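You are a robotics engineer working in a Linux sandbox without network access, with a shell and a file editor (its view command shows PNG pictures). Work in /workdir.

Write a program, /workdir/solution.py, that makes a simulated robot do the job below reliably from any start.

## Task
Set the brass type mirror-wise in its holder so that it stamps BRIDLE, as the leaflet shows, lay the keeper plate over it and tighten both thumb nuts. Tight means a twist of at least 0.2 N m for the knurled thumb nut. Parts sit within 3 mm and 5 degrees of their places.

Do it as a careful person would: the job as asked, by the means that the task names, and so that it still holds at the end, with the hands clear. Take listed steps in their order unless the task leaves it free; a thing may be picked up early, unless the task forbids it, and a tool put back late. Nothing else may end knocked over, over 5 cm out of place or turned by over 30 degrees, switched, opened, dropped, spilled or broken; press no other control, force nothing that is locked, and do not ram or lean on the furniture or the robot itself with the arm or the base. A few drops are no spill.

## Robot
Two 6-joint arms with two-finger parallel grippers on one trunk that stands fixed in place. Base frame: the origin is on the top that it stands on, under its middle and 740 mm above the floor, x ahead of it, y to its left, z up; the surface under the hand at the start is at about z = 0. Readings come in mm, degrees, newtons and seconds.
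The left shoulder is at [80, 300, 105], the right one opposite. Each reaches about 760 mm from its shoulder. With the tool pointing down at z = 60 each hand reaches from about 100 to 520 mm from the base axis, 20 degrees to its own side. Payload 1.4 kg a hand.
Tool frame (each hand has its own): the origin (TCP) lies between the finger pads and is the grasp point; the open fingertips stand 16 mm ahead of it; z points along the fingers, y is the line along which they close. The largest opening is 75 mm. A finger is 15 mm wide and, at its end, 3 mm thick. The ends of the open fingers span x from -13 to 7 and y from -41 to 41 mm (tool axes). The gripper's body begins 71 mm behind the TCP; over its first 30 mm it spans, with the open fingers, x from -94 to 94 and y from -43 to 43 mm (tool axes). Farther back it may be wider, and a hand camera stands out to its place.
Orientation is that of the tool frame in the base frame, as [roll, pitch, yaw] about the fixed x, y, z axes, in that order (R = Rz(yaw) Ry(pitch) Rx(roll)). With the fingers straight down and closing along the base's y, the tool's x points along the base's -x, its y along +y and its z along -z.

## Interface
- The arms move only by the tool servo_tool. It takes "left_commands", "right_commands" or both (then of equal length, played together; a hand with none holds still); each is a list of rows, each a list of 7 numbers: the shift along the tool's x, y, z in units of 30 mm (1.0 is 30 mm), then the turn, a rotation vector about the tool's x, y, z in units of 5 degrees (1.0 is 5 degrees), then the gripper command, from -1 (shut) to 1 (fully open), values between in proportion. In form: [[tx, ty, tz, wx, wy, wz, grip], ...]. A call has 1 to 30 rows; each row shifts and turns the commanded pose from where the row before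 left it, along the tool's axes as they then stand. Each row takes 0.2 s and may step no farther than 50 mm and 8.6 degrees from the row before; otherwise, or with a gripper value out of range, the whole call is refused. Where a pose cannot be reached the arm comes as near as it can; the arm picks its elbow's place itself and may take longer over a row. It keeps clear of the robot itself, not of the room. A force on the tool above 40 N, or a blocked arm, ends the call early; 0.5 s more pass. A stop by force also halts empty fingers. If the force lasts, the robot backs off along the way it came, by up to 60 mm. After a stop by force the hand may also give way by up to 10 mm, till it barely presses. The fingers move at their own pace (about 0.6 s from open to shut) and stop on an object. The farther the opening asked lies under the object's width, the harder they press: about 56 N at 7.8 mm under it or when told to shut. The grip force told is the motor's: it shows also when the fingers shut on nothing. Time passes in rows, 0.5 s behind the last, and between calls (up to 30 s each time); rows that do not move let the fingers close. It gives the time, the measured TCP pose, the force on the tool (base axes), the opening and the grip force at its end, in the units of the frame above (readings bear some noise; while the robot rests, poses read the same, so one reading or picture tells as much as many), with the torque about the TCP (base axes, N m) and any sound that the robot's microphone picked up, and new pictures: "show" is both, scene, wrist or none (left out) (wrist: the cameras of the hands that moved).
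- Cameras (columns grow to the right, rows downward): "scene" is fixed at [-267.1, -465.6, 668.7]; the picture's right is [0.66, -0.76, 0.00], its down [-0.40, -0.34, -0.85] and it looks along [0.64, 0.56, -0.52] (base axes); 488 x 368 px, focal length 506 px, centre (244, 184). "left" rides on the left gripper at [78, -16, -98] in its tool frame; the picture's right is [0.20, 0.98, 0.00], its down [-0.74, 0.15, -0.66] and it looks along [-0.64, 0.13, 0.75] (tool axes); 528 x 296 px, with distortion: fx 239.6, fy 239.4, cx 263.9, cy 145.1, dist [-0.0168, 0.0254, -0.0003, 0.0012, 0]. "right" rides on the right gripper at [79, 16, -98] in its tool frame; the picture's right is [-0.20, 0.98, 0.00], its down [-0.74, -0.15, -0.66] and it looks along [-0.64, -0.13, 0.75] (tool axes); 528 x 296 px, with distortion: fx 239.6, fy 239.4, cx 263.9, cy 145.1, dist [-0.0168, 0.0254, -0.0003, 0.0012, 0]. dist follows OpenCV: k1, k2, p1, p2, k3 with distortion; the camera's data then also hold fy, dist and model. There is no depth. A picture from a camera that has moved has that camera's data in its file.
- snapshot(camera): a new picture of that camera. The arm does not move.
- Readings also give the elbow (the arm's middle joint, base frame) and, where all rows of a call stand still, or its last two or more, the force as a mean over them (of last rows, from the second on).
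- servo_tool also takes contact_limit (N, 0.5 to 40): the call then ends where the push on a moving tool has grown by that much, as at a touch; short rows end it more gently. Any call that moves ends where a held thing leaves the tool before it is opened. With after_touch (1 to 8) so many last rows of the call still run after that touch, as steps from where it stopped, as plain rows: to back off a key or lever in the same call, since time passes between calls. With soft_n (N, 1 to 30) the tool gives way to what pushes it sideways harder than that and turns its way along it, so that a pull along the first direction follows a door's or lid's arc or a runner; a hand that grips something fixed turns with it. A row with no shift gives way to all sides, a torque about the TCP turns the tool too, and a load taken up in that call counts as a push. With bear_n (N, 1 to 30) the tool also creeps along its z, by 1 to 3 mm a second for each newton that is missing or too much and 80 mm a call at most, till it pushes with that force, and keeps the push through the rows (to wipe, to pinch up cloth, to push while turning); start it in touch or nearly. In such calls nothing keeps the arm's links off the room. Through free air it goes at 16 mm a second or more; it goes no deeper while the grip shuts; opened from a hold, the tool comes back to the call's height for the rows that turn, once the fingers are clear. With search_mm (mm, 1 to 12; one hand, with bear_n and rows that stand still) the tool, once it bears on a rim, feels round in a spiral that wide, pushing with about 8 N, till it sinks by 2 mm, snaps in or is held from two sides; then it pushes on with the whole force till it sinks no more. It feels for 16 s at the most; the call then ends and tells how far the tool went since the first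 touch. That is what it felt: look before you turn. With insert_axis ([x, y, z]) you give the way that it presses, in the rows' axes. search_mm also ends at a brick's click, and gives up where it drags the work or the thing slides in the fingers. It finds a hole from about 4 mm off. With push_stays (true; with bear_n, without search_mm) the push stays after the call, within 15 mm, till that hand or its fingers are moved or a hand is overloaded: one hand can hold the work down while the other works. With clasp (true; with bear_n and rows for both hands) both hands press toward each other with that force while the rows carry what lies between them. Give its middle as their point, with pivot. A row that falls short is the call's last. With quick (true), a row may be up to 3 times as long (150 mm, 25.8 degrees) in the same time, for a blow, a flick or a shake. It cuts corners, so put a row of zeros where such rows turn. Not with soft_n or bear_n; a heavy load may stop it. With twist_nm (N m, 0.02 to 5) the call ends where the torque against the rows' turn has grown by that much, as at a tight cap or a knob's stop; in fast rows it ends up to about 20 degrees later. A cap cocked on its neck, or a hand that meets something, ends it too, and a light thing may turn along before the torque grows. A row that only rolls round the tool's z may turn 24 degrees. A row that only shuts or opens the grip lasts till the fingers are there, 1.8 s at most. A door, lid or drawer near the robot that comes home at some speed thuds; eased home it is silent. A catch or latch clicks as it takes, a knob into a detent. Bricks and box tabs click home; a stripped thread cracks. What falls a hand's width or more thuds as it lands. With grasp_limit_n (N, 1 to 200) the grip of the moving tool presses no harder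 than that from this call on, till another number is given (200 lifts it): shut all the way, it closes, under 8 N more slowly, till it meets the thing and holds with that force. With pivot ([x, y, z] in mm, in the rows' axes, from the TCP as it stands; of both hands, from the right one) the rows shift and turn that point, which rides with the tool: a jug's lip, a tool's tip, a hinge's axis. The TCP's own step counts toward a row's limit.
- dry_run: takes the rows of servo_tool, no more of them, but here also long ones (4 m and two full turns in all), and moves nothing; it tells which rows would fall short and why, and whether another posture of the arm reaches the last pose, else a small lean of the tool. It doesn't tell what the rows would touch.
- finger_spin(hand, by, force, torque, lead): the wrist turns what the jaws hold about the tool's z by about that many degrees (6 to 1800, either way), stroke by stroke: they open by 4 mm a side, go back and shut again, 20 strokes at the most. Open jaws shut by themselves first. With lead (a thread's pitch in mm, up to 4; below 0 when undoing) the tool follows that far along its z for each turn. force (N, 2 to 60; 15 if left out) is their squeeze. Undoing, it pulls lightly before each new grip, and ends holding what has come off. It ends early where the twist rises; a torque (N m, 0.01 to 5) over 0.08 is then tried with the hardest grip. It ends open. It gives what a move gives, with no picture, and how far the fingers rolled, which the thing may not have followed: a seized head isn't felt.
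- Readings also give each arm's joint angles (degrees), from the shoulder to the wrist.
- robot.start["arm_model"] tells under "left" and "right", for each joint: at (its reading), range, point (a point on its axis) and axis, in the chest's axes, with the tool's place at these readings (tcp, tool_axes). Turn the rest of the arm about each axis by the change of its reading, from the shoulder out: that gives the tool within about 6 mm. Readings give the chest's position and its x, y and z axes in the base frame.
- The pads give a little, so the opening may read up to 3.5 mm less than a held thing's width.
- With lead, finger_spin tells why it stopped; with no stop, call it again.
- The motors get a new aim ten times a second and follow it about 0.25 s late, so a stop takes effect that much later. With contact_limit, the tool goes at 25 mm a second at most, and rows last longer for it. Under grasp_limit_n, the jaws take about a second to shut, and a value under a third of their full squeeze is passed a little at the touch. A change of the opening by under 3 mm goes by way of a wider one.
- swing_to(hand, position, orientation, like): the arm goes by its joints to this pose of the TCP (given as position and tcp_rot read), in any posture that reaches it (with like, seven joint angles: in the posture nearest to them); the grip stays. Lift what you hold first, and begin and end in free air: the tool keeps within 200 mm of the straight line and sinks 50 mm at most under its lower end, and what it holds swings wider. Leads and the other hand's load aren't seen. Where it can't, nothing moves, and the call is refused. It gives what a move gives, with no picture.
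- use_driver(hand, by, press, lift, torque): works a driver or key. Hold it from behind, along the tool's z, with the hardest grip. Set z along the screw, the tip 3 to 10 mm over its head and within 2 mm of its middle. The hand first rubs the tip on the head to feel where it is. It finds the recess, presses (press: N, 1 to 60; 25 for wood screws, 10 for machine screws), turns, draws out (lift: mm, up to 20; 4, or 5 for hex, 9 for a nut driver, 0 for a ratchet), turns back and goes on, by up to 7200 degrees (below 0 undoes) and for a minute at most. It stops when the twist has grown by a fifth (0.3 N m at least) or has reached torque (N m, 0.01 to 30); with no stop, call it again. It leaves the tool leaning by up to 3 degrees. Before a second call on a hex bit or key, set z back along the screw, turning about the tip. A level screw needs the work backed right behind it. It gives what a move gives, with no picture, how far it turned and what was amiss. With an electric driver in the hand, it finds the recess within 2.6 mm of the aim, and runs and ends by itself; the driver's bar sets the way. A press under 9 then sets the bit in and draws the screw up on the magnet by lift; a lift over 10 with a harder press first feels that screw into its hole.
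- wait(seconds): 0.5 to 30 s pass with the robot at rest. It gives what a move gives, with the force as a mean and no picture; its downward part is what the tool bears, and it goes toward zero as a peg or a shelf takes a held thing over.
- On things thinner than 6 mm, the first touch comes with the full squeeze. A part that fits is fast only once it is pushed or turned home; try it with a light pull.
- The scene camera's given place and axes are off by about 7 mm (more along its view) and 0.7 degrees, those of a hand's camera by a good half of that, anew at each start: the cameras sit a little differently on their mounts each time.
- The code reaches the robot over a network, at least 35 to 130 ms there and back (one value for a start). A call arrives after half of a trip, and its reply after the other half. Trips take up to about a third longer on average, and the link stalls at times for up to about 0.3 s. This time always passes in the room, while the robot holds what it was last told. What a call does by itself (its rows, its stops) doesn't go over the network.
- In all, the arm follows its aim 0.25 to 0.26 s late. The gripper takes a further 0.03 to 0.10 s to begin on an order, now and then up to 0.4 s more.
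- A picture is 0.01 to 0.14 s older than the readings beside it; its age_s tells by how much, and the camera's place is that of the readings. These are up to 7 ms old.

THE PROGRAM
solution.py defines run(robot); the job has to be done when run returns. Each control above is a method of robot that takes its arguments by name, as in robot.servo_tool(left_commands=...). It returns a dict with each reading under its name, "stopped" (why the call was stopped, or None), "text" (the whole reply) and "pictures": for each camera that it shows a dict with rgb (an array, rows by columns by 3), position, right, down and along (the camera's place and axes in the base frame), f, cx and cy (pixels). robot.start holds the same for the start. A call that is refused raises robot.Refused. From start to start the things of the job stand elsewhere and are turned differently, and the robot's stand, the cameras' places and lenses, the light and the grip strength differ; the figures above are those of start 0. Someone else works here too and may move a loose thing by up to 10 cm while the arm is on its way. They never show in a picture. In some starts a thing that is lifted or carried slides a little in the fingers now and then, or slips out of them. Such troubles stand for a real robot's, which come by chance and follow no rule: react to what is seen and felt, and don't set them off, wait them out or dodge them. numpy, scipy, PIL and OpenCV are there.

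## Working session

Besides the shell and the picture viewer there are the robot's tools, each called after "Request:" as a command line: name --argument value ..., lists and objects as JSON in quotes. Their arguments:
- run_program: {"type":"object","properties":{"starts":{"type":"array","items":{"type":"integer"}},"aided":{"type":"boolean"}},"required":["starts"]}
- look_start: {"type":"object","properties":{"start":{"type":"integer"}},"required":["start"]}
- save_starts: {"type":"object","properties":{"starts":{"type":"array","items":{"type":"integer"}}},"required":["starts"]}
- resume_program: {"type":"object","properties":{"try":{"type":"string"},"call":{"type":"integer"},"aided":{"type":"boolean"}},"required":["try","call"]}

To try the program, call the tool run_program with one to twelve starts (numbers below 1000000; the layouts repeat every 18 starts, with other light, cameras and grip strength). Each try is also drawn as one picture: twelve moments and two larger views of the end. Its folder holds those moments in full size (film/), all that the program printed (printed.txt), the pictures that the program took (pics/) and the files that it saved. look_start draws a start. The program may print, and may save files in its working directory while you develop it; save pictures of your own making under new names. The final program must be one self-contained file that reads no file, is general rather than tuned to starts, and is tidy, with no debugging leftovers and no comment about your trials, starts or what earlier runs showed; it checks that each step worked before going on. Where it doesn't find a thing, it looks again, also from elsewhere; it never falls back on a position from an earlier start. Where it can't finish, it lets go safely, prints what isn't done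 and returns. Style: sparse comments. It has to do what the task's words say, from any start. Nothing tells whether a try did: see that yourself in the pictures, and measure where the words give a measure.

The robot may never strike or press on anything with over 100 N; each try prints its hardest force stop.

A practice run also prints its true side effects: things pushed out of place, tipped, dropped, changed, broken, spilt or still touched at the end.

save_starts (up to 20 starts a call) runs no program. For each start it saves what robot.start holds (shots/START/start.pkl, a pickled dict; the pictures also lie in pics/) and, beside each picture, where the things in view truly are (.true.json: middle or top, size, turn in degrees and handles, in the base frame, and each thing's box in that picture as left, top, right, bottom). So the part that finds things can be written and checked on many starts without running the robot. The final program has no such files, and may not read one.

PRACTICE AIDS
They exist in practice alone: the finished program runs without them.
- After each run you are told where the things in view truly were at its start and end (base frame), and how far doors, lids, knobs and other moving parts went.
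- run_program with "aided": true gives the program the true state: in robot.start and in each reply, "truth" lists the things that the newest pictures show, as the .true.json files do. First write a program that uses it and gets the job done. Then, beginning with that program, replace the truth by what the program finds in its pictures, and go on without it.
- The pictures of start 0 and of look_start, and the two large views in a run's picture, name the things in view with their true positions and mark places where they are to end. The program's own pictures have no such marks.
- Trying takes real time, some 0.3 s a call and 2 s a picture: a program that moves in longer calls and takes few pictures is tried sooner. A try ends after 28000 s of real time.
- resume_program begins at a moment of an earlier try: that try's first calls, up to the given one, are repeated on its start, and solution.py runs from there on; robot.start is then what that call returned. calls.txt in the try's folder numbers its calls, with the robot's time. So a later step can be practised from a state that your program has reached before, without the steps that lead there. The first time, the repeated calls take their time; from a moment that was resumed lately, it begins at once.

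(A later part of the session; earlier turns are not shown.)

```bash
cd /workdir; cat src/e_arm.py
```

```text
# ---------------------------------------------------------------- arms

SIDE_WALL, UNSEEN_BEYOND = 690.0, 460.0
RANDOM = np.random.default_rng(1)


class Arm:
    def __init__(self, robot, world, side):
        self.robot, self.world, self.side, self.name = robot, world, side, 'left' if side > 0 else 'right'
        self.slot, self.grip, self.held = world.extend(ARM_DOUBT), 1.0, None
        self.finger_fits = self.sightings = self.width = 0
        world.arms.append(self)
        picture = robot.start['pictures'][self.name]
        u, _, v = np.linalg.svd(np.array([picture['right'], picture['down'], picture['along']]).T)
        reading = self.reading_in(robot.start)
        self.lens, self.q = Lens(picture), inverse(reading, side)
        self.model = Calibration(side, inv(reading) @ pose(picture['position'], u @ v), np.zeros(len(ARM_DOUBT)))
        self.read(robot.start)
        self.aim = self.reading

    def reading_in(self, reply):
        roll, pitch, yaw = reply[self.name + '_tcp_rot']
        return pose(reply[self.name + '_position'], rot('z', yaw) @ rot('y', pitch) @ rot('x', roll))

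    def read(self, reply):
        self.reading = self.reading_in(reply)
        self.opening, self.force = reply[self.name + '_gripper_width'], np.array(reply[self.name + '_contact_force'])
        self.moment = np.array(reply[self.name + '_moment'])
        q = inverse(self.reading, self.side)
        if q is not None:
            self.world.travelled(self, np.abs(q - self.q).max())
            self.q = q

    @property
    def tool(self):
        return self.model.tool(self.q)

    @property
    def camera(self):
        return self.model.camera(self.q)

    # ---- room to move

    def outline(self, T, opening, load):
        points = hand_points(round(opening))
        return carry(T, points if load is None else np.r_[points, load])

    @property
    def load(self):
        return carry(self.held.pose, self.held.shape.points) if self.held else None

    def lowest(self, T):
        return self.outline(T, self.opening, self.load)[:, 2].min()

    @property
    def other(self):
        return next(arm for arm in self.world.arms if arm is not self)

    def clearance(self, q, opening, load=None, skip=(), other_q=Q_PARK):
        """Least distance, up to 20, of the fingers and their load from everything known; the arm's bulk counts wider."""
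        fine, balls = self.outline(self.model.tool(q), opening, load), self.balls(q)
        points, radii = np.r_[fine, balls[:, :3]], np.r_[np.zeros(len(fine)), balls[:, 3] + 5]
        far = np.r_[self.other.balls(other_q), [(*self.other.model.tool(other_q)[:3, 3], 60)]]
        gaps = [20, (balls[:, 2] - balls[:, 3]).min() - BOARD - 5, (SIDE_WALL - np.abs(points[:, 1]) - radii).min(),
                (norm(balls[:, None, :3] - far[:, :3], axis=2) - balls[:, 3:] - far[:, 3]).min() - 30,
                (POLE.distance(points[::-1][:len(balls) + 40]) - radii[::-1][:len(balls) + 40]).min() - 10, self.own_gap(q, opening)]
        if not self.world.get('leaflet'):
            gaps.append((UNSEEN_BEYOND + .45 * points[:, 2] - points[:, 0] - radii).min())
        low = points[:, 2] - radii < 110
        obstacles = [(thing.shape, thing.pose) for thing in self.world.things if not thing.hand and thing not in skip]
        obstacles += [(UNKNOWN, flat(*spot[:2], 0, 0)) for _, spot in self.world.hints]
        for shape, where in obstacles:
            near = low & (norm(points - where[:3, 3], axis=1) - radii < norm(shape.hi) + 20) | (shape is LEAFLET)
            if near.any():
                gaps.append((shape.distance(carry(inv(where), points[near])) - radii[near]).min() - 6 * (shape is LEAFLET))
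        return min(gaps)

    def balls(self, q):
        balls = arm_balls(q + self.model.offsets(q), self.side)
        return np.c_[carry(self.model.base, balls[:, :3]), balls[:, 3]]

    def own_gap(self, q, opening):
        """How far the hand keeps from its own arm's plinth and upper link, beyond what the robot demands."""
        elbow, _, T = links(q, self.side)
        base = arm_base(self.side)
        if norm(T[:2, 3] - base[:2]) > 330:
            return 20
        fingers, balls = carry(T, hand_points(round(opening))), arm_balls(q, self.side)[8:]
        points, radii = np.r_[fingers, balls[:, :3]], np.r_[np.zeros(len(fingers)), balls[:, 3]]
        shoulder = base + rot('z', -self.side * q[0])[:, 0] * SHOULDER
        return (np.minimum(PLINTH.distance(points - base) - 20, segment_distance(points, shoulder, elbow) - 55) - radii).min()

    def above(self, T, load):
        return raised(T, max(0, self.world.ceiling() + 2 - self.outline(T, 20, load)[:, 2].min()))

    def can_work(self, T, opening, load, skip, room=2.5, margin=5.0):
        """Whether the hand can come straight down to T."""
        top, hand = self.above(T, load), self.outline(T, opening, None)
        if (hand[:, 2] < self.world.ground(hand) + 2).any():
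            return False
        for height in (0, top[2, 3] - T[2, 3], 18):
            q = self.model.joints(raised(T, height), margin)
            if q is None or self.clearance(q, opening, load, skip) < room:
                return False
        return True

    def route(self, goal):
        """Joint steps to the goal, bowed upward or aside as far as it takes to pass over everything."""
        floor = min(self.world.ceiling() - 6, self.lowest(self.tool) - 1, self.lowest(self.model.tool(goal)) - 1)
        gap = functools.partial(self.clearance, opening=self.opening, load=self.load, other_q=self.other.q)
        room = min(6, gap(self.q) - 1, gap(goal) - 1)
        bows = [(0, -lift, fold, 0, 0, 0) for lift, fold in ((0, 0), (3, 0), (6, 0), (10, 4), (18, 14), (28, 26))]
        for bow in bows + list(RANDOM.normal((0, -15, 10, 0, 0, 0), (15, 12, 15, 15, 15, 5), (25, 6))):
            s = np.linspace(0, 1, 3 + int(np.abs(goal - self.q).max() / 5))[1:, None]
            path = self.q + s * (goal - self.q) + np.sin(np.pi * s) * bow
            if all(in_range(q, 1) and in_range(q + self.model.offsets(q), 0) and self.lowest(self.model.tool(q)) > floor for q in path[:-1]):
                if all(gap(q) > room for q in path[:-1]):
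                    return path
        return None

    # ---- moving

    def play(self, poses, rest=0, start=None, **options):
        """Leads the hand through poses, as the readings have them, from where it is. Tells why it was stopped."""
        poses = [self.reading if start is None else start, *poses]
        steps = [twist_of(inv(a) @ b) for a, b in zip(poses, poses[1:])] + [np.zeros(6)] * rest
        rows = [[*map(float, step / (30, 30, 30, 5, 5, 5)), float(self.grip)] for step in steps]
        self.aim = poses[-1]
        for first in range(0, len(rows), 30):
            last = first + 30 >= len(rows)
            wanted = {name: value for name, value in options.items() if last or name != 'show'}
            if self.call(**{self.name + '_commands': rows[first:first + 30]}, **wanted):
                self.aim = self.reading
                return self.reply['stopped']
        return None

    def call(self, **arguments):
        try:
            self.reply = self.robot.servo_tool(**arguments)
        except self.robot.Refused as refusal:
            raise Setback(f'a move was refused: {refusal}')
        for arm in self.world.arms:
            arm.read(self.reply)
        if self.held and self.opening < self.width - 8:
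            thing, self.held = self.held, None
            self.world.lose(thing)
            self.world.fallen = thing.kind
            self.set_opening(self.width + 8)
            raise Setback(f'{thing.title} slipped out of the hand')
        return self.reply['stopped']

    def poses_along(self, path, stride=36.0, swing=7.0):
        """Poses at even steps along a path of joints."""
        path = np.r_[[self.q], path]
        poses = [forward(q, self.side) for q in path]
        steps = np.array([twist_of(inv(a) @ b) for a, b in zip(poses, poses[1:])])
        length = np.r_[0, np.cumsum(np.maximum(norm(steps[:, :3], axis=1) / stride, norm(steps[:, 3:], axis=1) / swing) + 1e-6)]
        marks = np.linspace(0, length[-1], 1 + int(np.ceil(length[-1])))[1:]
        return [forward(q, self.side) for q in np.array([np.interp(marks, length, joint) for joint in path.T]).T]

    def travel(self, goal):
        self.rise()
        for _ in range(3):
            path = self.route(goal)
            if path is None:
                raise Setback(f'the {self.name} arm has no free way')
            stopped = self.play(self.poses_along(path), 1)
            if stopped and 'left the tool' not in stopped:
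                raise Setback(f'the {self.name} arm was stopped on its way')
            if np.abs(self.q - goal).max() < 5:
                return

    def line(self, start, T, stride):
        """Read poses that lead the true tool straight to T."""
        q = self.model.joints(T, 0.5)
        if q is None:
            raise Setback(f'the {self.name} arm cannot reach')
        d = twist_of(inv(start) @ forward(q, self.side))
        n = int(np.ceil(max(norm(d[:3]) / stride, norm(d[3:]) / min(8.5, 3 + stride / 2), 1e-3)))
        return [start @ twist(d * (i + 1) / n) for i in range(n)]

    def move(self, T, stride=20.0, **options):
        return self.play(self.line(self.reading, T, stride), **options)

    def press(self, targets, stride=3.0, **options):
        """Leads the aim on from where it was left; the soft joints turn what the hand lags behind into force."""
        poses = [self.aim]
        for T in targets:
            poses += self.line(poses[-1], T, stride)
        return self.play(poses[1:], start=self.aim, **options)

    def ease(self, share=.65):
        self.play([self.aim @ twist(share * twist_of(inv(self.aim) @ self.reading))], 1, self.aim)

    def error(self, T):
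        """What the true tool lacks to T, in the base's axes."""
        return np.r_[T[:3, 3] - self.tool[:3, 3], turn_of(T @ inv(self.tool))]

    def settle(self, T, shift, angle, tries=5):
        """The joints stick, so the hand is nudged until it is near enough."""
        for _ in range(tries):
            error = self.error(T)
            if norm(error[:2]) < shift and abs(error[2]) < 1.5 * shift and norm(error[3:]) < angle:
                return True
            self.move(T)
        return False

    def lower(self, T, limit=22):
        """Comes down to T, and tells whether nothing was in the way."""
        if norm(self.error(T)[:2]) > 8 and not self.settle(raised(T, -self.error(T)[2]), 8, 5, 2):
            raise Setback(f'the {self.name} hand does not get to where it should come down')
        for _ in range(3):
            before = self.tool[2, 3]
            if not self.move(T, 5, contact_limit=limit):
                return True
            if before - self.tool[2, 3] < 2:
                break
        return self.error(T)[2] > -3

    def rise(self):
        for _ in range(4):
            missing = self.world.ceiling() - self.lowest(self.tool)
            if missing < 4:
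                return
            for lift in (missing + 2, missing / 2):
                if self.model.joints(raised(self.tool, lift), 1) is not None:
                    self.move(raised(self.tool, lift))
                    break
            else:
                self.play(self.poses_along([self.q - (0, min(missing / 6 + 1, 8), 0, 0, 0, 0)], 15))

    def set_opening(self, opening, rest=3, **options):
        """Without rest, the fingers get there during the next move."""
        self.grip, self.opening = np.clip(opening / 37.5 - 1, -1, 1), opening
        return self.play([], rest, self.aim, **options)

    def parked(self):
        return np.abs(self.q - Q_PARK).max() < 8

    def park(self):
        if not self.parked():
            self.travel(Q_PARK)

    # ---- looking

    def look(self):
        self.play([], 1, self.aim, show='wrist')
        return Sighting(self.world, self, self.reply['pictures'][self.name])

    def in_sight(self, camera, points, mask, reach, facing=UP):
        away = camera[:3, 3] - points
        distance = norm(away, axis=1)
        return self.lens.sees(carry(inv(camera), points), mask, 18) & (distance < reach) & (away @ facing > .58 * distance)

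    def viewpoint(self, points, reach, facing=UP):
        """Joints from which the camera sees the most of these points, with the number seen."""
        mask, found = self.lens.hand_mask(self.model.mount, self.opening, 16), []
        height = self.world.ceiling() + (0 if self.sightings > 2 else 25)
        for target in points[RANDOM.integers(len(points), size=700)]:
            azimuth = np.degrees(np.arctan2(*(target - arm_base(self.side))[1::-1]))
            lean, roll, spin, across, up, far = RANDOM.uniform((-15, -35, -110, -.6, -.45, .55), (40, 35, 110, .6, .1, .95))
            R = rot('z', azimuth) @ rot('y', -lean) @ rot('x', roll) @ rot('z', spin) @ DOWN
            ray = np.array([across, up, 1])
            T = pose(target - R @ carry(self.model.mount, ray / norm(ray) * far * reach), R)
            q = self.model.joints(T, 5)
            if q is not None and self.lowest(T) > height:
                seen = self.in_sight(T @ self.model.mount, points, mask, reach, facing).sum()
                novelty = min(1, .5 + norm(carry(T, self.model.mount[:3, 3]) - self.world.last_eye) / 220)
                found.append((seen * novelty * (1 - np.abs(q - self.q).max() / 900), seen, q))
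        for _, seen, q in sorted(found, key=lambda entry: -entry[0])[:60]:
            if seen and self.clearance(q, self.opening, self.load) > 10:
                return seen, q
        return 0, None
```

```bash
cd /workdir; cat src/f_job.py
```

```text
# ---------------------------------------------------------------- finding things

class Scout:
    def __init__(self, robot):
        self.world = World()
        self.arms = [Arm(robot, self.world, side) for side in (1, -1)]
        self.cells = grid(np.arange(120, 590, 25), np.arange(-340, 600, 25), (BOARD + 15,))
        self.unseen, self.bare = np.ones(len(self.cells), bool), np.zeros(len(self.cells), bool)
        for arm in self.arms:
            Sighting(self.world, arm, robot.start['pictures'][arm.name])

    def use(self, arm):
        for other in self.arms:
            if other is not arm:
                other.park()
        return arm

    def look(self, arm):
        sighting = arm.look()
        view = sighting.view
        if sighting.searched:
            seen = arm.in_sight(arm.camera, self.cells, grown(view.mask, 12), 350)
            patch = self.cells[:, None] + np.r_[ring(0, -15, 28, 8)[:, :3], [(0, 0, -15)]]
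            wood = sample(view.wood.astype(np.uint8), view.project(carry(inv(arm.camera), patch)))
            self.unseen &= ~seen
            self.bare |= seen & wood.all(1)
        return sighting

    def look_at(self, points, reach):
        """Takes a picture of as many of the points as one arm can see."""
        options = [(*arm.viewpoint(points, reach), arm) for arm in self.arms]
        seen, q, arm = max(options, key=lambda option: option[0] * (1 if option[2].parked() else 1.3))
        if not seen:
            return None
        self.use(arm).travel(q)
        return self.look(arm)

    def find_holder(self):
        for attempt in range(10):
            if self.world.sure('holder'):
                return
            ahead = shifted(flat(420, 110, BOARD, -90), RANDOM.normal(0, (8 * attempt, 15 * attempt, 0)))
            _, glimpse = self.world.glimpses.pop('holder', (0, ahead))
            self.look_at(carry(glimpse if attempt % 2 else ahead, grid(np.linspace(-140, 140, 9), (-50, 0, 50), (0,))), 380)
        raise Setback('the holder was not found')

    def find_leaflet(self):
        for attempt in range(8):
            if self.world.sure('leaflet'):
                return
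            end = self.world.get('holder').pose @ flat(210 if attempt % 2 else -210, 0, 0, 0)
            self.look_at(carry(end, grid(np.linspace(-120, 120, 7), (100, 140, 200), (0,))), 430)
        raise Setback('the leaflet was not found')

    def hints(self, kind):
        return [spot for what, spot in self.world.hints if what == kind]

    def likely_spots(self, kind):
        world = self.world
        spots = [world.lost[kind]] if kind in world.lost else []
        spots += [thing.centre() for thing in world.things if thing.kind == kind and thing.misses]
        spots += [world.glimpses[kind][1][:3, 3]] if kind in world.glimpses else []
        return [np.r_[spot[:2], BOARD + 15] for spot in spots + self.hints(kind)]

    def examine(self, kind, spot, found):
        """Looks at a spot from two sides for a part that may lie any way up."""
        (span, reach), sightings = (110, 380) if kind == 'plate' else (35, 270), []
        self.world.glimpses.pop(kind, None)
        for _ in range(2):
            sightings.append(self.look_at(spot + grid((-span, 0, span), (-span, 0, span), (-8, 18)), reach))
            near = [hint for hint in self.hints(kind) if norm(hint - spot) < 130]
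            if found() or not sightings[-1] or kind == 'block' and not near:
                return
            spot = min(near, key=lambda hint: norm(hint - spot), default=spot)
        sightings[1].salvage(sightings[0], kind, spot)

    def search(self, what, kind, found):
        """Examines the likely spots and sweeps what is unseen of the table, round after round."""
        world, visited, rounds = self.world, [], 0
        for _ in range(36):
            if found():
                world.lost.pop(kind, None)
                world.glimpses.pop(kind, None)
                world.fallen = None if world.fallen == kind else world.fallen
                return found()
            while world.vacated:
                self.unseen |= norm((self.cells - world.vacated.pop())[:, :2], axis=1) < 125
            self.unseen &= LEAFLET.distance(carry(inv(world.get('leaflet').pose), self.cells)) > 15
            spots = [spot for spot in self.likely_spots(kind) if all(norm(spot - other) > 30 for other in visited)]
            if spots:
                visited.append(spots[0])
                self.examine(kind, spots[0] + RANDOM.normal(0, (12 * rounds, 12 * rounds, 0)), found)
            elif self.unseen.sum() < 5 or not self.look_at(self.cells[self.unseen], 340):
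                self.unseen[:], visited, rounds = True, [], rounds + 1
        raise Setback(f'{what} was not found')

    def plate(self):
        return self.search('the plate', 'plate', lambda: self.world.sure('plate'))[0]

    def nuts(self):
        self.search('a nut', 'nut', lambda: len(self.world.sure('nut')) > 1)
        return self.world.sure('nut')

    def block(self, letter):
        """The block with this letter, or else one that lies with its letter out of sight."""
        return self.search(f'the {letter} block', 'block', lambda: self.world.sure(letter) or self.world.sure('block'))[-1]

    def survey(self):
        for arm in self.arms:
            arm.set_opening(0)
        self.find_holder()
        self.find_leaflet()
        self.search('the board', None, lambda: self.unseen.mean() < .2)
        self.world.lost['plate'] = carry(self.world.get('holder').pose, (0, -110, 0))
        self.plate()


# ---------------------------------------------------------------- handling things

LEANS = (0, 10, -10, 20, -20, 30, -30, 40, -40)


class Grasp:
    """The tool's pose on a part: fingers round its upright axis, leaning about the line along which they close."""

    def __init__(self, yaw, lean, width, depth, cost=0):
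        R = rot('z', yaw) @ rot('y', lean) @ DOWN
        T = pose(-R @ (0, 0, 10), R)
        self.pose = raised(T, depth - carry(T, hand_points(20))[:, 2].min())
        self.width, self.cost = width, abs(lean) + cost


def upright_grasps(thing):
    if thing.name == 'plate':
        return [Grasp(yaw, lean, 46, 3) for yaw in (0, 180) for lean in LEANS[:5]]
    if thing.name == 'nut':
        return [Grasp(yaw, lean, 26, 3) for yaw in range(0, 360, 30) for lean in LEANS]
    return [Grasp(yaw + half, lean, width, depth, cost) for yaw, width, depth, cost in ((0, 22, 14.5, 0), (90, 20, 12.5, 5))
            for half in (0, 180) for lean in LEANS]


def righting_grasps(thing):
    """Grasps from above of a part that lies any way up; those that let it be set down more upright cost less."""
    grips = [(yaw, 26, 6) for yaw in range(0, 180, 30)] if thing.name == 'nut' else [(0, 22, 21.5), (90, 20, 17), (0, 32, 6)]
    up = thing.pose[2, :3]
    for (yaw, width, height), half, lean, lift in itertools.product(grips, (0, 180), range(-175, 180, 7), (0, 3, 6, 9)):
        grasp = Grasp(yaw + half, lean, width, 0)
        _, across, ahead = grasp.pose[:3, :3].T
        steep = np.degrees(np.arccos(np.clip(-up @ ahead, -1, 1)))
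        grasp.pose[:3, 3] = (0, 0, height) - 10 * ahead + lift * (up - across * (up @ across))
        grasp.cost = 2 * max(0, abs(lean) - 35) + steep / 2 + 4 * lift + 60 * abs(up @ across) + width - 20
        if steep < 43 and thing.shape.distance(carry(grasp.pose, hand_points(width + 2))).min() > 0:
            yield grasp


def lies(thing):
    return thing.small and not thing.hand and (thing.name == 'block' or tilt(thing.pose) > 15)


class Handler(Scout):
    setbacks = 0

    def ranked(self, grasps):
        """Each grasp with each arm, the best first; setbacks stir the order, so that a mistake is not repeated."""
        options = [(arm, grasp) for grasp in grasps for arm in self.arms]
        for _, grasp in options:
            grasp.cost += RANDOM.uniform(0, 6 * self.setbacks)
        return sorted(options, key=lambda option: option[1].cost)

    def approach(self, where, grasp):
        """The hand's pose for a grasp, kept near level across the fingers and with their tips off the ground."""
        T = where @ grasp.pose
        slope, axis = np.degrees(np.arcsin(T[2, 1])), np.cross(UP, T[:3, 1])
        T = swung(T, turn(axis / norm(axis) * (slope - np.clip(slope, -15, 15))), carry(T, (0, 0, 10)))
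        fingers = hand_points(grasp.width + 18)
        tips = carry(T, fingers[fingers[:, 2] > 0])
        return raised(T, np.clip((self.world.ground(tips) + 2.5 - tips[:, 2]).max(), 0, 6))

    def can_take(self, arm, thing, where, grasp, room=2.5, margin=5.0):
        T = self.approach(where, grasp)
        return (arm.can_work(T, grasp.width + 18, None, [thing], room, margin)
                and arm.clearance(arm.model.joints(T, margin), grasp.width - 4, None, [thing]) > min(room, 1) - 1)

    @staticmethod
    def can_set(arm, thing, where, grip, width, room, margin):
        """Whether the hand, holding the thing by grip, can set it down there and let go."""
        return arm.can_work(where @ grip, width + 14, carry(inv(grip), thing.shape.points), [thing], room, margin)

    def can_place(self, arm, thing, place, grip, width, room=.5, margin=5.0):
        """The same for its place on the holder, where only the fingers need room."""
        T, skip = place @ grip, [thing] + self.world.all('holder') * (thing.name == 'plate')
        q = arm.model.joints(T, margin)
        return (q is not None and arm.model.joints(arm.above(T, carry(inv(grip), thing.shape.points)), margin) is not None
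                and all(arm.clearance(q, width + gap, None, skip) > room for gap in (-4, 8, 2)))

    def nearest_place(self, arm, q, thing, places, grip, width, **limits):
        """The place that takes the least motion from the joints q, with that motion."""
        goals = [(arm.model.joints(place @ grip, 0), place) for place in places]
        options = sorted(((np.abs(goal - q).max(), place) for goal, place in goals if goal is not None), key=lambda option: option[0])
        return next((option for option in options if self.can_place(arm, thing, option[1], grip, width, **limits)), (None, None))

    def final_grasps(self, thing, places):
        finals = [(arm, grasp) for arm, grasp in self.ranked(upright_grasps(thing))
                  if any(self.can_place(arm, thing, place, grasp.pose, grasp.width) for place in places)]
        if not finals:
            raise Setback(f'no hand can reach the place of {thing.title}')
        return finals

    def free_spots(self, thing, arms):
        """Spots on the bare board, the handiest for these arms first."""
        spots = self.cells[self.bare & (self.world.inland(self.cells) > 45)]
        for other in self.world.things:
            if other is not thing:
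                spots = spots[other.shape.distance(carry(inv(other.where()), spots)) > 45]
        for _, hint in self.world.hints:
            spots = spots[norm(spots - hint, axis=1) > 60]
        reaches = np.array([norm(spots - arm_base(arm.side), axis=1) for arm in arms])
        return spots[np.argsort(np.abs(reaches - 330).max(0) + .25 * norm(spots - thing.centre(), axis=1))]

    def resting_place(self, thing, arm, grip, width):
        """A pose on the bare board, as near upright as the hand can lean."""
        lean, spots = np.degrees(np.arctan2(grip[2, 0], -grip[2, 2])), self.free_spots(thing, [arm])[:60:3]
        for most in (40, 30, 15, 0):
            rest = pose(R=turn((np.clip(lean, -most, most) - lean) * grip[:3, 1]))
            rest = raised(rest, -carry(rest, thing.shape.points)[:, 2].min())
            for spot, yaw in itertools.product(spots, range(0, 360, 30)):
                where = flat(*spot[:2], BOARD, yaw) @ rest
                if self.can_set(arm, thing, where, grip, width, 4, 8):
                    return where
        return None

    def waypoints(self, thing, source, finals):
        """Poses on the board from which the thing can be taken to its place, with the cost of that grasp."""
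        for spot in self.free_spots(thing, [source, finals[0][0]])[:12]:
            for yaw in range(0, 360, 30) if thing.name != 'nut' else (0,):
                where = flat(*spot[:2], BOARD, yaw)
                cost = next((grasp.cost for arm, grasp in finals[:24] if self.can_take(arm, thing, where, grasp, 6, 12)), None)
                if cost is not None:
                    yield cost, where

    def best_waypoint(self, thing, arm, grip, width, finals):
        options = []
        for cost, where in self.waypoints(thing, arm, finals):
            for yaw in range(0, 360, 30) if thing.name == 'nut' else (0,):
                if self.can_set(arm, thing, where @ flat(0, 0, 0, yaw), grip, width, 8, 8):
                    options.append((cost, where @ flat(0, 0, 0, yaw)))
                    break
            if options and (options[-1][0] <= finals[0][1].cost or len(options) > 8):
                break
        return min(options, key=lambda option: option[0])[1] if options else None

    def choose_grasp(self, thing, places):
        def effort(option):
            arm, grasp = option
            q = arm.model.joints(self.approach(thing.pose, grasp))
            return grasp.cost + self.nearest_place(arm, q, thing, places, grasp.pose, grasp.width)[0] / 10

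        finals = self.final_grasps(thing, places)
        for room in (2.5, 1):
            direct = list(itertools.islice(((arm, grasp) for arm, grasp in finals
                                            if self.can_take(arm, thing, thing.pose, grasp, room)), 8))
            if direct:
                return min(direct, key=effort)
        for room, (arm, grasp) in itertools.product((5, 2.5, 1), self.ranked(upright_grasps(thing))):
            if self.can_take(arm, thing, thing.pose, grasp, room):
                if self.best_waypoint(thing, arm, grasp.pose, grasp.width, finals) is not None:
                    return arm, grasp
        raise Setback(f'no hand can take {thing.title}')

    def hover(self, arm, T):
        q = arm.model.joints(arm.above(T, arm.load), 1)
        if q is None:
            raise Setback(f'the {arm.name} arm cannot reach')
        self.use(arm).travel(q)
        self.look(arm)

    def pick(self, thing, arm, grasp):
        """Takes a thing up; tells whether it was still as the grasp was planned."""
        self.use(arm).rise()
        arm.set_opening(grasp.width + 18, 0)
        self.hover(arm, self.approach(thing.pose, grasp))
        if thing not in self.world.things:
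            return False
        if thing.seen != self.world.pictures:
            self.world.miss(thing)
        if thing.misses or not self.can_take(arm, thing, thing.pose, grasp, .5, 2):
            return False
        T = self.approach(thing.pose, grasp)
        arm.settle(arm.above(T, None), 2.5, 2)
        if not arm.lower(raised(T, 5)):
            raise Setback(f'something was in the way of {thing.title}')
        arm.settle(T, 1.2, 1.5)
        in_hand = inv(arm.tool) @ thing.pose
        arm.set_opening(0, 4)
        if abs(arm.opening - grasp.width + 1.5) > 3.5:
            arm.set_opening(grasp.width + 18)
            self.world.lose(thing)
            raise Setback(f'{thing.title} was not caught')
        self.world.relocate(thing, self.squared(thing, in_hand, grasp), (1.5, .4, 1.5, .8, 2, .8), arm)
        arm.held, arm.width = thing, grasp.width
        arm.rise()
        return True

    @staticmethod
    def squared(thing, in_hand, grasp):
        """The jaws centre a thing and turn it square to them."""
        R = rot('y', turn_of(in_hand @ grasp.pose)[1]) @ grasp.pose[:3, :3].T
        return pose(carry(in_hand, thing.shape.centre) * (1, 0, 1) - R @ thing.shape.centre, R)

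    def release(self, arm, where, doubt, gap=14):
        thing, arm.held = arm.held, None
        self.world.relocate(thing, where, doubt)
        arm.set_opening(arm.width + gap)
        arm.rise()

    def set_aside(self, arm, where):
        thing = arm.held
        self.hover(arm, where @ inv(thing.pose))
        if not self.can_set(arm, thing, where, inv(thing.pose), arm.width, 1 if thing.small else -2, 1):
            raise Setback(f'something was in the way of setting {thing.title} down')
        T = where @ inv(thing.pose)
        arm.lower(raised(T, 6))
        arm.settle(raised(T, 4), 3, 1.2)
        arm.lower(raised(arm.tool, carry(where, thing.shape.points)[:, 2].min() - arm.lowest(arm.tool) - 2), 14)
        arm.ease()
        now = thing.where()
        self.release(arm, flat(*now[:2, 3], where[2, 3], heading(now)), resting(2, 3))
        if tilt(where) > 2 or thing.name == 'block':
            self.world.lose(thing)

    def put_down(self, arm):
        thing, grip = arm.held, inv(arm.held.pose)
        homes = [rests.pose @ flat(0, 0, PLATE_REST, yaw) for rests in self.world.all('rests') for yaw in (0, 180)]
        homes = [home for home in homes if thing.name == 'plate' and self.can_set(arm, thing, home, grip, arm.width, -1.5, 3)]
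        where = homes[0] if homes else self.resting_place(thing, arm, grip, arm.width)
        if where is None:
            raise Setback(f'there is no room to set {thing.title} down')
        self.set_aside(arm, where)

    def move_aside(self, thing):
        """Takes a part, whichever way it lies, and sets it down on the bare board."""
        options = self.ranked(righting_grasps(thing) if lies(thing) else upright_grasps(thing))
        for room, (arm, grasp) in itertools.product((3, 1), options):
            if self.can_take(arm, thing, thing.pose, grasp, room):
                if self.resting_place(thing, arm, grasp.pose, grasp.width) is not None:
                    if self.pick(thing, arm, grasp):
                        self.put_down(arm)
                    return
        raise Setback(f'no hand can take {thing.title}')

    def fetch(self, locate, places):
        """Gets a thing into a hand that can set it at one of the places, by way of the board if need be."""
        for _ in range(10):
            thing = locate()
            if lies(thing):
                self.move_aside(thing)
            elif self.pick(thing, *self.choose_grasp(thing, places())):
                arm, grip = thing.hand, inv(thing.pose)
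                _, place = self.nearest_place(arm, arm.q, thing, places(), grip, arm.width)
                if place is None:
                    _, place = self.nearest_place(arm, arm.q, thing, places(), grip, arm.width, room=-.7, margin=2)
                if place is not None:
                    return arm, place
                where = self.best_waypoint(thing, arm, grip, arm.width, self.final_grasps(thing, places()))
                if where is None:
                    raise Setback(f'there is no room to set {thing.title} down')
                self.set_aside(arm, where)
        raise Setback(f'{thing.title} could not be brought to its place')
```

```bash
cd /workdir; cat src/g_steps.py; cat dev/wrap.py dev/x9.py dev/c.sh dev/rp.py
```

```text
# ---------------------------------------------------------------- the job

SLOTS = dict(zip(WORD, (51.3, 31.1, 10.9, -9.3, -29.5, -50.6)))
STUDS, TIGHT, STROKE_OPENING = (STUD_SPACING, -STUD_SPACING), 0.4, 42


class Job(Handler):
    def on_holder(self, x, z, yaw=0):
        return self.world.get('holder').pose @ flat(x, 0, z, yaw)

    def offset(self, thing, x, z):
        """Where a thing is against a place on the holder: shifts along, across and up, and its tilt."""
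        T = inv(self.on_holder(x, z)) @ thing.where()
        return np.r_[T[:3, 3], tilt(T)]

    def at_place(self, thing, x, z, limits):
        return thing in self.world.standing() and (np.abs(self.offset(thing, x, z)) < limits).all()

    def confirm(self, thing, in_order):
        """Makes sure by a picture that a thing is at its place; in doubt, looks again from elsewhere."""
        for looks_left in (2, 1, 0):
            if thing.seen == self.world.pictures and in_order():
                return
            if looks_left and thing in self.world.things:
                self.world.loosen(thing, (2, 2, 2, 1, 1, 1))
                self.look_at(carry(thing.pose, thing.shape.points), 250 if thing.small else 350)
        raise Setback(f'{thing.title} is not at its place')

    # ---- the type

    def block_places(self, letter):
        return [self.on_holder(SLOTS[letter], POCKET_FLOOR, yaw) for yaw in ((0, 180) if letter == 'I' else (0,))]

    def followers(self, letter):
        """The blocks in the pocket that belong after this one."""
        return [block for later in WORD[WORD.index(letter) + 1:] for block in self.world.all(later)
                if self.at_place(block, 0, POCKET_FLOOR, (58, 8, 4, 10))]

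    def seated(self, letter):
        block = self.world.get(letter)
        return (self.at_place(block, SLOTS[letter], POCKET_FLOOR, (3.5, 3, 3, 5))
                and any(abs(heading(inv(place) @ block.pose)) < 8 for place in self.block_places(letter)))

    def check_row(self, letters):
        row = [carry(self.on_holder(SLOTS[letter], POCKET_FLOOR), PLAIN_BLOCK.points) for letter in letters]
        sighting = self.look_at(np.vstack(row), 260)
        for letter in letters:
            if sighting and not self.world.sure(letter):
                sighting.find_upright(self.on_holder(SLOTS[letter], POCKET_FLOOR), span=6, yaws=(0, 180))

    def set_type(self, letters):
        """Sees to it that these letters stand in the pocket; all but the last should do so already."""
        for _ in range(2):
            if not all(map(self.seated, letters[:-1])):
                self.check_row(letters[:-1])
        for letter in letters:
            if not self.seated(letter):
                self.block(letter)
            if not self.seated(letter):
                for block in reversed(self.followers(letter)):
                    self.move_aside(block)
                self.seat_block(letter)

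    def seat_block(self, letter):
        """The foot enters the pocket tilted, slides to the near wall and so drops in; then it closes up the row."""
        arm, place = self.fetch(lambda: self.block(letter), lambda: self.block_places(letter))
        block, slot, last = arm.held, SLOTS[letter], letter == WORD[-1]
        yaw = wrap(heading(place) - heading(self.on_holder(0, 0)))

        def aim(along, across, z, roll, pitch=0):
            R = rot('y', pitch) @ rot('x', roll) @ rot('z', yaw)
            return self.on_holder(slot, 0) @ pose((along, across, z), R) @ inv(block.pose)

        self.hover(arm, aim(-7, 3, POCKET_FLOOR, 8))
        for attempt in range(3):
            arm.settle(aim(-7, 3, TYPE_TOP + 9, 8), 2.5, 2)
            arm.lower(aim(-7, 3, POCKET_RIM + 9, 8))
            self.look(arm)
            arm.settle(aim(-7, 3, POCKET_RIM + 6, 8), 2, 1.5, 4)
            along = 10 if last else -6
            arm.aim = arm.reading
            arm.press([aim(along, 3, POCKET_RIM + 4, 8), aim(along, 2, POCKET_RIM - 6, 8), aim(along, -15, POCKET_RIM - 6, 7),
                       aim(along / 2, -10, POCKET_FLOOR - 4, 3), aim(0, 0, POCKET_FLOOR - 6, 0)], 4)
            if self.offset(block, slot, POCKET_FLOOR)[2] < 3:
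                break
            if attempt and self.work_down(arm, aim, POCKET_FLOOR, 3, .7):
                break
            arm.ease(1)
            self.world.loosen(self.world.get('holder'), resting(1, .3))
        else:
            raise Setback(f'{block.title} did not go into the pocket')
        if last:
            arm.press([aim(-4, 0, POCKET_FLOOR - 3, 0)], 4)
        else:
            arm.press([aim(13, 2, POCKET_FLOOR - 2, 0, -4), aim(15, -2, POCKET_FLOOR - 2, 0, -4), aim(8, 0, POCKET_FLOOR - 3, 0, -2)], 4)
        arm.ease()
        along = min(self.offset(block, slot, POCKET_FLOOR)[0], 1)
        self.release(arm, self.on_holder(slot + along, POCKET_FLOOR, yaw), resting(1.5, 1), 8)
        self.world.loosen(self.world.get('holder'), resting(.4, .1))
        self.look(arm)
        self.confirm(block, lambda: self.seated(letter))

    def work_down(self, arm, aim, seat, slack, sway):
        """Presses the held part down to its seat, circling ever wider while it catches; tells whether it got there."""
        def height():
            return self.offset(arm.held, 0, 0)[2]

        arm.aim, reach = arm.reading, 3
        while reach < 8:
            before = height()
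            arm.press([aim(0, 0, max(before - 11, seat - 6), 0)])
            if height() < seat + slack:
                return True
            if height() > before - 3:
                depth, phases = height() - 5, np.arange(0, 360, 45) + 100 * reach
                arm.press([aim(*rot('z', phase)[:2, 0] * reach, depth, sway * reach * np.sin(np.radians(2 * phase + 70 * reach)))
                           for phase in phases] + [aim(0, 0, depth, 0)], 7)
                reach += 1
        return height() < seat + slack

    # ---- the plate

    def plate_on(self):
        return self.at_place(self.plate(), 0, PLATE_SEAT, (4, 4, 3, 3))

    def lay_plate(self):
        if self.plate_on():
            return
        self.check_row(WORD)
        self.set_type(WORD)
        arm, place = self.fetch(self.plate, lambda: [self.on_holder(0, PLATE_SEAT, yaw) for yaw in (0, 180)])
        plate, yaw = arm.held, heading(place) - heading(self.on_holder(0, 0))

        def aim(along, across, z, spin):
            return self.on_holder(along + .3, z) @ flat(0, across, 0, yaw + spin) @ inv(plate.pose)

        self.hover(arm, aim(0, 0, PLATE_SEAT, 0))
        for _ in range(3):
            arm.settle(aim(0, 0, TYPE_TOP + 5, 0), 1.2, .6)
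            self.look(arm)
            arm.settle(aim(0, 0, TYPE_TOP + 1, 0), .7, .35)
            down = self.work_down(arm, aim, PLATE_SEAT, 2.7, .5)
            self.world.loosen(self.world.get('holder'), resting(.5, .2))
            if down:
                arm.ease()
                self.release(arm, self.on_holder(0, PLATE_SEAT, yaw), np.array([1, 1, 1, 1, .5, .6]))
                self.look(arm)
                return self.confirm(plate, self.plate_on)
            arm.ease(1)
            arm.move(raised(arm.tool, TYPE_TOP + 16 - self.offset(plate, 0, 0)[2]), 6)
            self.world.loosen(plate, (1, 0, 1, 0, 4, 0))
            self.look(arm)
        raise Setback('the plate did not go down over the type')

    # ---- the nuts

    def nut_on(self, x):
        return next((nut for nut in self.nuts() if self.at_place(nut, x, NUT_SEAT + 2, (4, 4, 6.2, 25))), None)

    def loose_nut(self, x):
        taken = self.nut_on(-x)
        return min((nut for nut in self.nuts() if nut is not taken), key=lambda nut: norm(self.offset(nut, x, 0)[:2]))

    def set_nut(self, x):
        arm, place = self.fetch(lambda: self.loose_nut(x), lambda: [self.on_holder(x, NUT_START, yaw) for yaw in range(0, 360, 15)])
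        nut, yaw = arm.held, heading(place) - heading(self.on_holder(0, 0))

        def aim(along, across, z, spin):
            return self.on_holder(x + along, z) @ flat(0, across, 0, yaw + spin) @ inv(nut.pose)

        self.hover(arm, aim(0, 0, NUT_START, 0))
        for _ in range(3):
            arm.settle(aim(0, 0, STUD_TOP + 7, 0), 2, 1.5)
            self.look(arm)
            arm.settle(aim(0, 0, STUD_TOP + 2, 0), .9, 1)
            if self.work_down(arm, aim, NUT_START - 1, 1.8, 0) and norm(self.offset(nut, x, 0)[:2]) < 3:
                arm.ease()
                self.release(arm, self.on_holder(x, NUT_START), resting(1, .1), 16)
                self.look(arm)
                return self.confirm(nut, lambda: self.at_place(nut, x, NUT_START - 1, (3, 3, 3.2, 6)))
            arm.ease(1)
            arm.move(raised(arm.tool, 10), 6)
        raise Setback('the nut did not go onto its stud')

    def plan_stroke(self, x):
        """The arm, the grasp and the run of headings that turn a nut on this stud farthest in one go."""
        skip, options = [self.nut_on(x), self.world.get('plate'), self.world.get('holder')], []
        for lean, arm in itertools.product(LEANS, self.arms):
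            if options and max(options)[0] > 160:
                break
            grasp = Grasp(0, lean, 26, 4.5)
            free = [arm.can_work(self.on_holder(x, NUT_SEAT, -yaw) @ grasp.pose, STROKE_OPENING, None, skip, 2, 6) for yaw in range(0, 360, 8)]
            for start in np.flatnonzero(np.array(free) & ~np.roll(free, 1)):
                length = np.argmin(np.roll(free, -start))
                options.append((8 * length - abs(lean), len(options), arm, grasp, -8 * (start + np.arange(length))))
        if not options or len(max(options)[4]) < 4:
            raise Setback('no hand has room to turn the nut')
        return max(options)[2:]

    @staticmethod
    def stroke(arm, aim, first, last):
        """Turns the gripped nut, slowly where the twist rises. Gives the heading reached and whether the nut is tight."""
        def reached():
            return first - (heading(aim(first)) - heading(arm.tool) + 30) % 360 + 30

        idle, yaw, alarm = arm.moment[2], first, .2
        while yaw > last + 4:
            stopped = arm.press([aim(each) for each in np.linspace(yaw, last, 2 + int(yaw - last) // 8)[1:]], 12, twist_nm=alarm)
            yaw, alarm = reached() if stopped else last, alarm + .05
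            for step in range(14):
                twist = arm.moment[2] - idle
                if norm(arm.error(aim(yaw))[:2]) > 7 or abs(arm.opening - 26) > 3:
                    raise Setback('the fingers slid off the nut')
                if twist > TIGHT:
                    return yaw, True
                if yaw < last - 1 or not stopped or step > 3 and twist < .12:
                    break
                yaw -= 3
                arm.press([aim(yaw)], 12, rest=1)
        return yaw, False

    def tighten(self, x):
        nut = self.nut_on(x)
        arm, grasp, yaws = self.plan_stroke(x)
        first, last = yaws[[0, -1]]

        def aim(yaw):
            return flat(*nut.pose[:3, 3], heading(self.on_holder(0, 0)) + yaw) @ grasp.pose

        self.use(arm).rise()
        arm.set_opening(STROKE_OPENING, 0)
        self.hover(arm, aim(first))
        arm.settle(arm.above(aim(first), None), 2.5, 2)
        if not arm.lower(raised(aim(first), 4)):
            raise Setback('something was in the way of the nut')
        for _ in range(2 + 2800 // (first - last)):
            self.look(arm)
            if nut not in self.world.standing() or norm(self.offset(nut, x, 0)[:2]) > 4:
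                raise Setback('the nut left its stud')
            arm.settle(aim(first), 1.5, 2)
            arm.aim = arm.reading
            arm.set_opening(0, 4)
            if abs(arm.opening - 26) > 2.5:
                raise Setback('the nut was not caught on its stud')
            yaw, tight = self.stroke(arm, aim, first, last)
            nut.pose = raised(nut.pose, -min(PITCH * (first - yaw) / 360, self.offset(nut, x, NUT_SEAT)[2]))
            arm.set_opening(STROKE_OPENING)
            self.world.loosen(self.world.get('holder'), resting(.3, .1))
            if tight:
                arm.rise()
                self.world.loosen(nut, (0, 0, 3, 0, 0, 0))
                self.look(arm)
                return self.confirm(nut, lambda: self.at_place(nut, x, NUT_SEAT, (3, 3, 3, 6)))
            if arm.press([aim(each) for each in np.linspace(yaw, first, 2 + int(first - yaw) // 8)[1:]], 12):
                raise Setback('the hand met something beside the nut')
        raise Setback('the nut does not get tight')

    def fasten(self, x):
        if not self.nut_on(x):
            self.set_nut(x)
        self.tighten(x)

    # ---- the whole job

    def clear_hands(self):
        for arm in self.arms:
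            if not arm.held and arm.grip < -.99 and arm.opening > 5:
                arm.set_opening(STROKE_OPENING)
            arm.rise()
            if arm.held:
                self.put_down(arm)

    def insist(self, step, *arguments):
        """After a setback the hands are emptied and the holder is looked over, and the step begins anew."""
        self.setbacks = 0
        for attempt in range(12):
            try:
                if attempt:
                    self.clear_hands()
                if attempt and not self.world.fallen:
                    self.setbacks += 1
                    for holder in self.world.all('holder'):
                        self.look_at(carry(holder.pose, HOLDER.points), 330)
                return step(*arguments)
            except Setback as setback:
                last = setback
                print(f'Setback: {setback}.')
        raise last

    def steps(self):
        yield 'finding the parts', self.survey
        for count, letter in enumerate(WORD, 1):
            yield f'setting the {letter}', self.set_type, WORD[:count]
        yield 'laying the keeper plate', self.lay_plate
        yield 'tightening the right nut', self.fasten, STUDS[0]
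        yield 'tightening the left nut', self.fasten, STUDS[1]
        yield 'going over the right nut again', self.fasten, STUDS[0]

    def withdraw(self):
        for action in (self.clear_hands, *(arm.park for arm in self.arms)):
            try:
                action()
            except Setback as setback:
                print(f'While withdrawing: {setback}.')


def run(robot):
    job = Job(robot)
    steps = list(job.steps())
    try:
        while steps:
            job.insist(*steps[0][1:])
            steps.pop(0)
    except Setback as setback:
        print(f'Gave up, as {setback}. Not done: {", ".join(step[0] for step in steps)}.')
    else:
        print(f'The type is set to stamp {WORD}, the keeper plate is on and both nuts are tight.')
    job.withdraw()
# ---- development wrapper
import pickle, time, sys, os, traceback
np.set_printoptions(precision=2, suppress=True, linewidth=200)
def tname(t):
    n = t['name']
    return n.split()[2].upper() if 'letter' in n else 'nut' if 'nut' in n else 'plate' if 'plate' in n else 'holder' if 'holder' in n else 'leaflet' if 'leaflet' in n else None
LIMIT = 3600
import builtins
LOG = None
def say(*a, **k): builtins.print(*a, file=LOG, flush=True)
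def print(*a, **k):
    if LOG: say(f'>>>> [{REC.n}]', *a)
    builtins.print(f'[{REC.n}]' if REC else '', *a)
class Recorder:
    def __init__(s, robot):
        s.robot, s.start, s.Refused, s.n, s.truth = robot, robot.start, robot.Refused, 0, {}
        s.f = open('log.pkl', 'wb'); s.keep('start', {}, robot.start); s.t0 = time.time(); s.inside = 0
    def keep(s, name, kw, r):
        pickle.dump((name, kw, dict(r, real=time.time())), s.f); s.f.flush()
        if r.get('pictures'): s.fresh = r.get('truth') or []
    def __getattr__(s, name):
        def call(**kw):
            if time.time() - s.t0 > LIMIT: raise SystemError('dev time limit')
            t = time.time(); r = getattr(s.robot, name)(**kw); s.inside += time.time() - t; s.n += 1; s.keep(name, kw, r)
            if r.get('stopped'): say(f'   [{s.n}] stopped:', r['stopped'])
            extra = [k for k in r if not k.startswith(('left_', 'right_', 'chest', 'left joints', 'right joints')) and k not in ('stopped', 'text', 'pictures', 'truth', 'time_s')]
            if extra: say(f'   [{s.n}] extra:', {k: r[k] for k in extra})
            return r
        return call
def truth_errors(world, truth, arm):
    out = []
    for th in world.things:
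        if th.misses: out.append(th.name + '!' * th.misses)
        if th.seen != world.pictures: continue
        c = [t for t in truth if tname(t) == th.name or th.name == 'block' and 'letter' in t['name']]; W = th.where()
        if th.name == 'leaflet' or not c: out.append(f'{th.name}@{W[0,3]:.0f},{W[1,3]:.0f},{heading(W):.0f}'); continue
        P = carry(W, th.shape.centre)
        t = min(c, key=lambda t: norm(np.array(t['centre'][:2]) - P[:2])); d = P - t['centre']
        a = 0 if th.name == 'nut' else wrap(heading(W) - t['yaw'])
        if th.name in 'IH' or not th.small: a = wrap(2 * a) / 2
        out.append(f"{th.name}{'*' if th.hand else ''} {d[0]:.1f},{d[1]:.1f},{d[2]:.1f},{a:.0f}")
    return ' | '.join(out) + (' hints ' + ' '.join(f'{k[0]}{s[0]:.0f},{s[1]:.0f}' for k, s in world.hints) if world.hints else '')
REC = None
_init = Sighting.__init__
def _logged(self, world, arm, picture):
    pickle.dump((REC.n, dump_world(world), arm.name, picture, REC.fresh), REC.g); REC.g.flush()
    t = time.time(); _init(self, world, arm, picture)
    say(f'  [{REC.n}] pic {world.pictures} {arm.name[0]} {time.time() - t:.1f}s', truth_errors(world, REC.fresh, arm))
Sighting.__init__ = _logged
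SHAPES = dict(BLOCKS, holder=HOLDER, plate=PLATE, nut=NUT, leaflet=LEAFLET, rests=RESTS, block=PLAIN_BLOCK)
def dump_world(w):
    plain = lambda o, drop: {k: v for k, v in vars(o).items() if k not in drop}
    return pickle.dumps(dict(world=plain(w, ('arms', 'things')),
        arms=[dict(plain(a, ('robot', 'world', 'lens', 'model', 'held', 'reply')), lens=vars(a.lens), model=(a.side, a.model.drawn_mount, a.model.errors)) for a in w.arms],
        things=[dict(plain(t, ('shape', 'hand')), hand=t.hand and w.arms.index(t.hand)) for t in w.things]))
def load_world(data, robot=None):
    d = pickle.loads(data); w = World(); vars(w).update(d['world'])
    for a in d['arms']:
        arm = Arm.__new__(Arm); vars(arm).update(a, robot=robot, world=w, held=None); arm.lens = Lens.__new__(Lens); vars(arm.lens).update(a['lens']); arm.model = Calibration(*a['model']); w.arms.append(arm)
    for t in d['things']:
        th = Thing(t['name'], SHAPES[t['name']], t['pose'], t['slot']); vars(th).update(t); th.hand = None if t['hand'] is None else w.arms[t['hand']]
        if th.hand: th.hand.held = th
        w.things.append(th)
    return w
def checkpoint(job, label=''):
    state = {k: v for k, v in vars(job).items() if k not in ('world', 'arms', 'left', 'right')}
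    pickle.dump((dump_world(job.world), state), open(f'cp{REC.n}.pkl', 'wb')); say(f'== checkpoint {REC.n} {label}')
def restore(path, robot):
    data, state = pickle.load(open(path, 'rb')); job = Job.__new__(Job); vars(job).update(state)
    job.world = load_world(data, robot); job.arms = job.world.arms
    for a in job.arms:
        a.read(robot.start)
        if not hasattr(a, 'aim'): a.aim = a.reading
    return job
def begin(robot):
    global REC, LOG
    LOG = open('log.txt', 'w')
    REC = Recorder(robot); REC.g = open('sight.pkl', 'wb'); REC.fresh = robot.start.get('truth') or []
    return REC
def finish():
    print(f'calls {REC.n} real {time.time() - REC.t0:.0f}s of which robot {REC.inside:.0f}s')

VERBOSE = True
_move = Arm.move
def _lmove(self, T, stride=20.0, **o):
    e0 = self.error(T); r = _move(self, T, stride, **o)
    if VERBOSE: say(f'    [{REC.n}] move', e0, '->', self.error(T), 'F', self.force, o or '')
    return r
Arm.move = _lmove
def traced(cls, name, show=lambda *a, **k: ''):
    f = getattr(cls, name)
    def g(self, *a, **k):
        if REC is None: return f(self, *a, **k)
        say(f'[{REC.n}] {name}', show(*a, **k)); t = time.time() - REC.inside; r = f(self, *a, **k); t = time.time() - REC.inside - t
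        if t > 3: say(f'   ({name} computed {t:.0f}s)')
        return r
    setattr(cls, name, g)
traced(Handler, 'pick', lambda t, a, g: f'{t.name} {a.name} at {t.pose[:2,3]} grasp {turn_of(g.pose @ pose(R=DOWN)).round()} cost {g.cost}')
traced(Handler, 'set_aside', lambda a, w: f'{w[:2,3]} {heading(w):.0f}')
traced(Handler, 'choose_grasp')
def held_state(arm):
    th, h = arm.held, arm.world.get('holder')
    if not th: return ''
    T = inv(h.pose) @ th.where()
    return f'{th.name} {T[:3, 3]} rot {np.r_[turn_of(T @ flat(0, 0, 0, -heading(T)))[:2], heading(T)]}'
_press = Arm.press
def _lpress(self, targets, *a, **o):
    r = _press(self, targets, *a, **o)
    if VERBOSE: say(f'    [{REC.n}] press ->', held_state(self), 'F', self.force, 'M', self.moment, o or '')
    return r
Arm.press = _lpress
traced(Handler, 'move_aside', lambda t: f'{t.name} {t.centre()} tilt {tilt(t.pose):.0f}')
traced(Scout, 'examine', lambda k, s, f: f'{k} {s}')
traced(Sighting, 'salvage', lambda e, k, s: f'{k} {s}')
traced(Job, 'check_row')
traced(Job, 'work_down')

def tr(kind):
    return [(t['centre'], t['yaw'], t['tilt']) for t in REC.fresh if tname(t) == kind]
traced(Job, 'plan_stroke')

def records(path):
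    out = []
    with open(path, 'rb') as f:
        while True:
            try: out.append(pickle.load(f))
            except Exception: return out
def restore_at(run, n, robot, cp):
    """The job as it was at the picture taken in call n."""
    job = restore(f'/workdir/runs/{run}/{cp}.pkl', robot)
    rec = next(r for r in records(f'/workdir/runs/{run}/sight.pkl') if r[0] == n)
    job.world = load_world(rec[1], robot); job.arms = job.world.arms
    for a in job.arms: a.read(robot.start)
    return job
LIMIT = 5000
_insist = Job.insist
def _linsist(self, step, *a):
    say(f'==== [{REC.n}] {step.__name__} {a} t={time.time() - REC.t0:.0f}')
    r = _insist(self, step, *a); checkpoint(self, f'{step.__name__} {a}')
    h = next((t for t in REC.fresh if tname(t) == 'holder'), None)
    if h: say('     true', h['centre'], h['yaw'], [(tname(t), *carry(inv(flat(*h['centre'][:2], 0, h['yaw'])), t['centre']).round(1).tolist(), t['yaw'], t['tilt']) for t in REC.fresh if tname(t) not in (None, 'leaflet', 'holder') and norm(np.array(t['centre'][:2]) - h['centre'][:2]) < 105])
    return r
Job.insist = _linsist
_stroke = Job.stroke
def _lstroke(arm, aim, first, last):
    r = _stroke(arm, aim, first, last); say(f'   stroke {first}..{last} ->', r, 'M', arm.moment[2], 'open', arm.opening, 'err', arm.error(aim(r[0]))); return r
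Job.stroke = staticmethod(_lstroke)
_call = Arm.call
def _lcall(self, **kw):
    try: return _call(self, **kw)
    finally:
        for l in self.reply['text'].split('\n'):
            if 'sound' in l or 'hear' in l: say(f'   [{REC.n}]', l)
Arm.call = _lcall
_run = run
def run(robot):
    robot = begin(robot)
    try: _run(robot)
    except Exception: traceback.print_exc(file=sys.stdout); traceback.print_exc(file=LOG)
    finish()
c () 
{ 
    awk -v a=$2 -v b=$3 'match($0,/\[[0-9]+\]/){n=substr($0,RSTART+1,RLENGTH-2)+0} n>=a && n<=b' 019_start$1/log.txt | cut -c1-${4:-230}
}
"""rp.py run cols scale pics... : re-runs the sightings from their saved states and draws them"""
from lib import *
exec(open('/workdir/dev/wrap.py').read().replace('Sighting.__init__ = _logged', ''), vars(sol))
def records(path):
    out = []
    with open(path, 'rb') as f:
        while True:
            try: out.append(pickle.load(f))
            except Exception: return out
def redo(rec):
    n, data, name, pic, truth = rec; w = sol.load_world(data); arm = next(a for a in w.arms if a.name == name)
    return Sighting(w, arm, pic)
def rundir(r):
    import glob; return glob.glob(f'/workdir/runs/*{r}')[-1] if not os.path.isdir(r) else r
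if __name__ == '__main__':
    R = records(rundir(sys.argv[1]) + '/sight.pkl'); ims = []; k = float(sys.argv[3])
    first = pickle.loads(R[0][1])['world']['pictures']
    ids = [i for a in sys.argv[4:] for i in (range(int(a.split('-')[0]), int(a.split('-')[-1]) + 1))] or range(first + 1, first + len(R) + 1)
    for i in ids:
        rec = R[i - 1 - first]; S = redo(rec); im = overlay(S, rec[3]['rgb'], k) if k > 0 else np.ascontiguousarray(cv2.resize(rec[3]['rgb'], None, fx=-k, fy=-k, interpolation=cv2.INTER_CUBIC)[::-1, ::-1, ::-1])
        cv2.putText(im, f'{i} [{rec[0]}]', (4, 14), 0, .5, (0, 255, 255), 1); ims.append(im)
        print(i, sol.truth_errors(S.world, rec[4], S.arm)[:230])
    montage(ims, '/tmp/m.png', int(sys.argv[2]))
```

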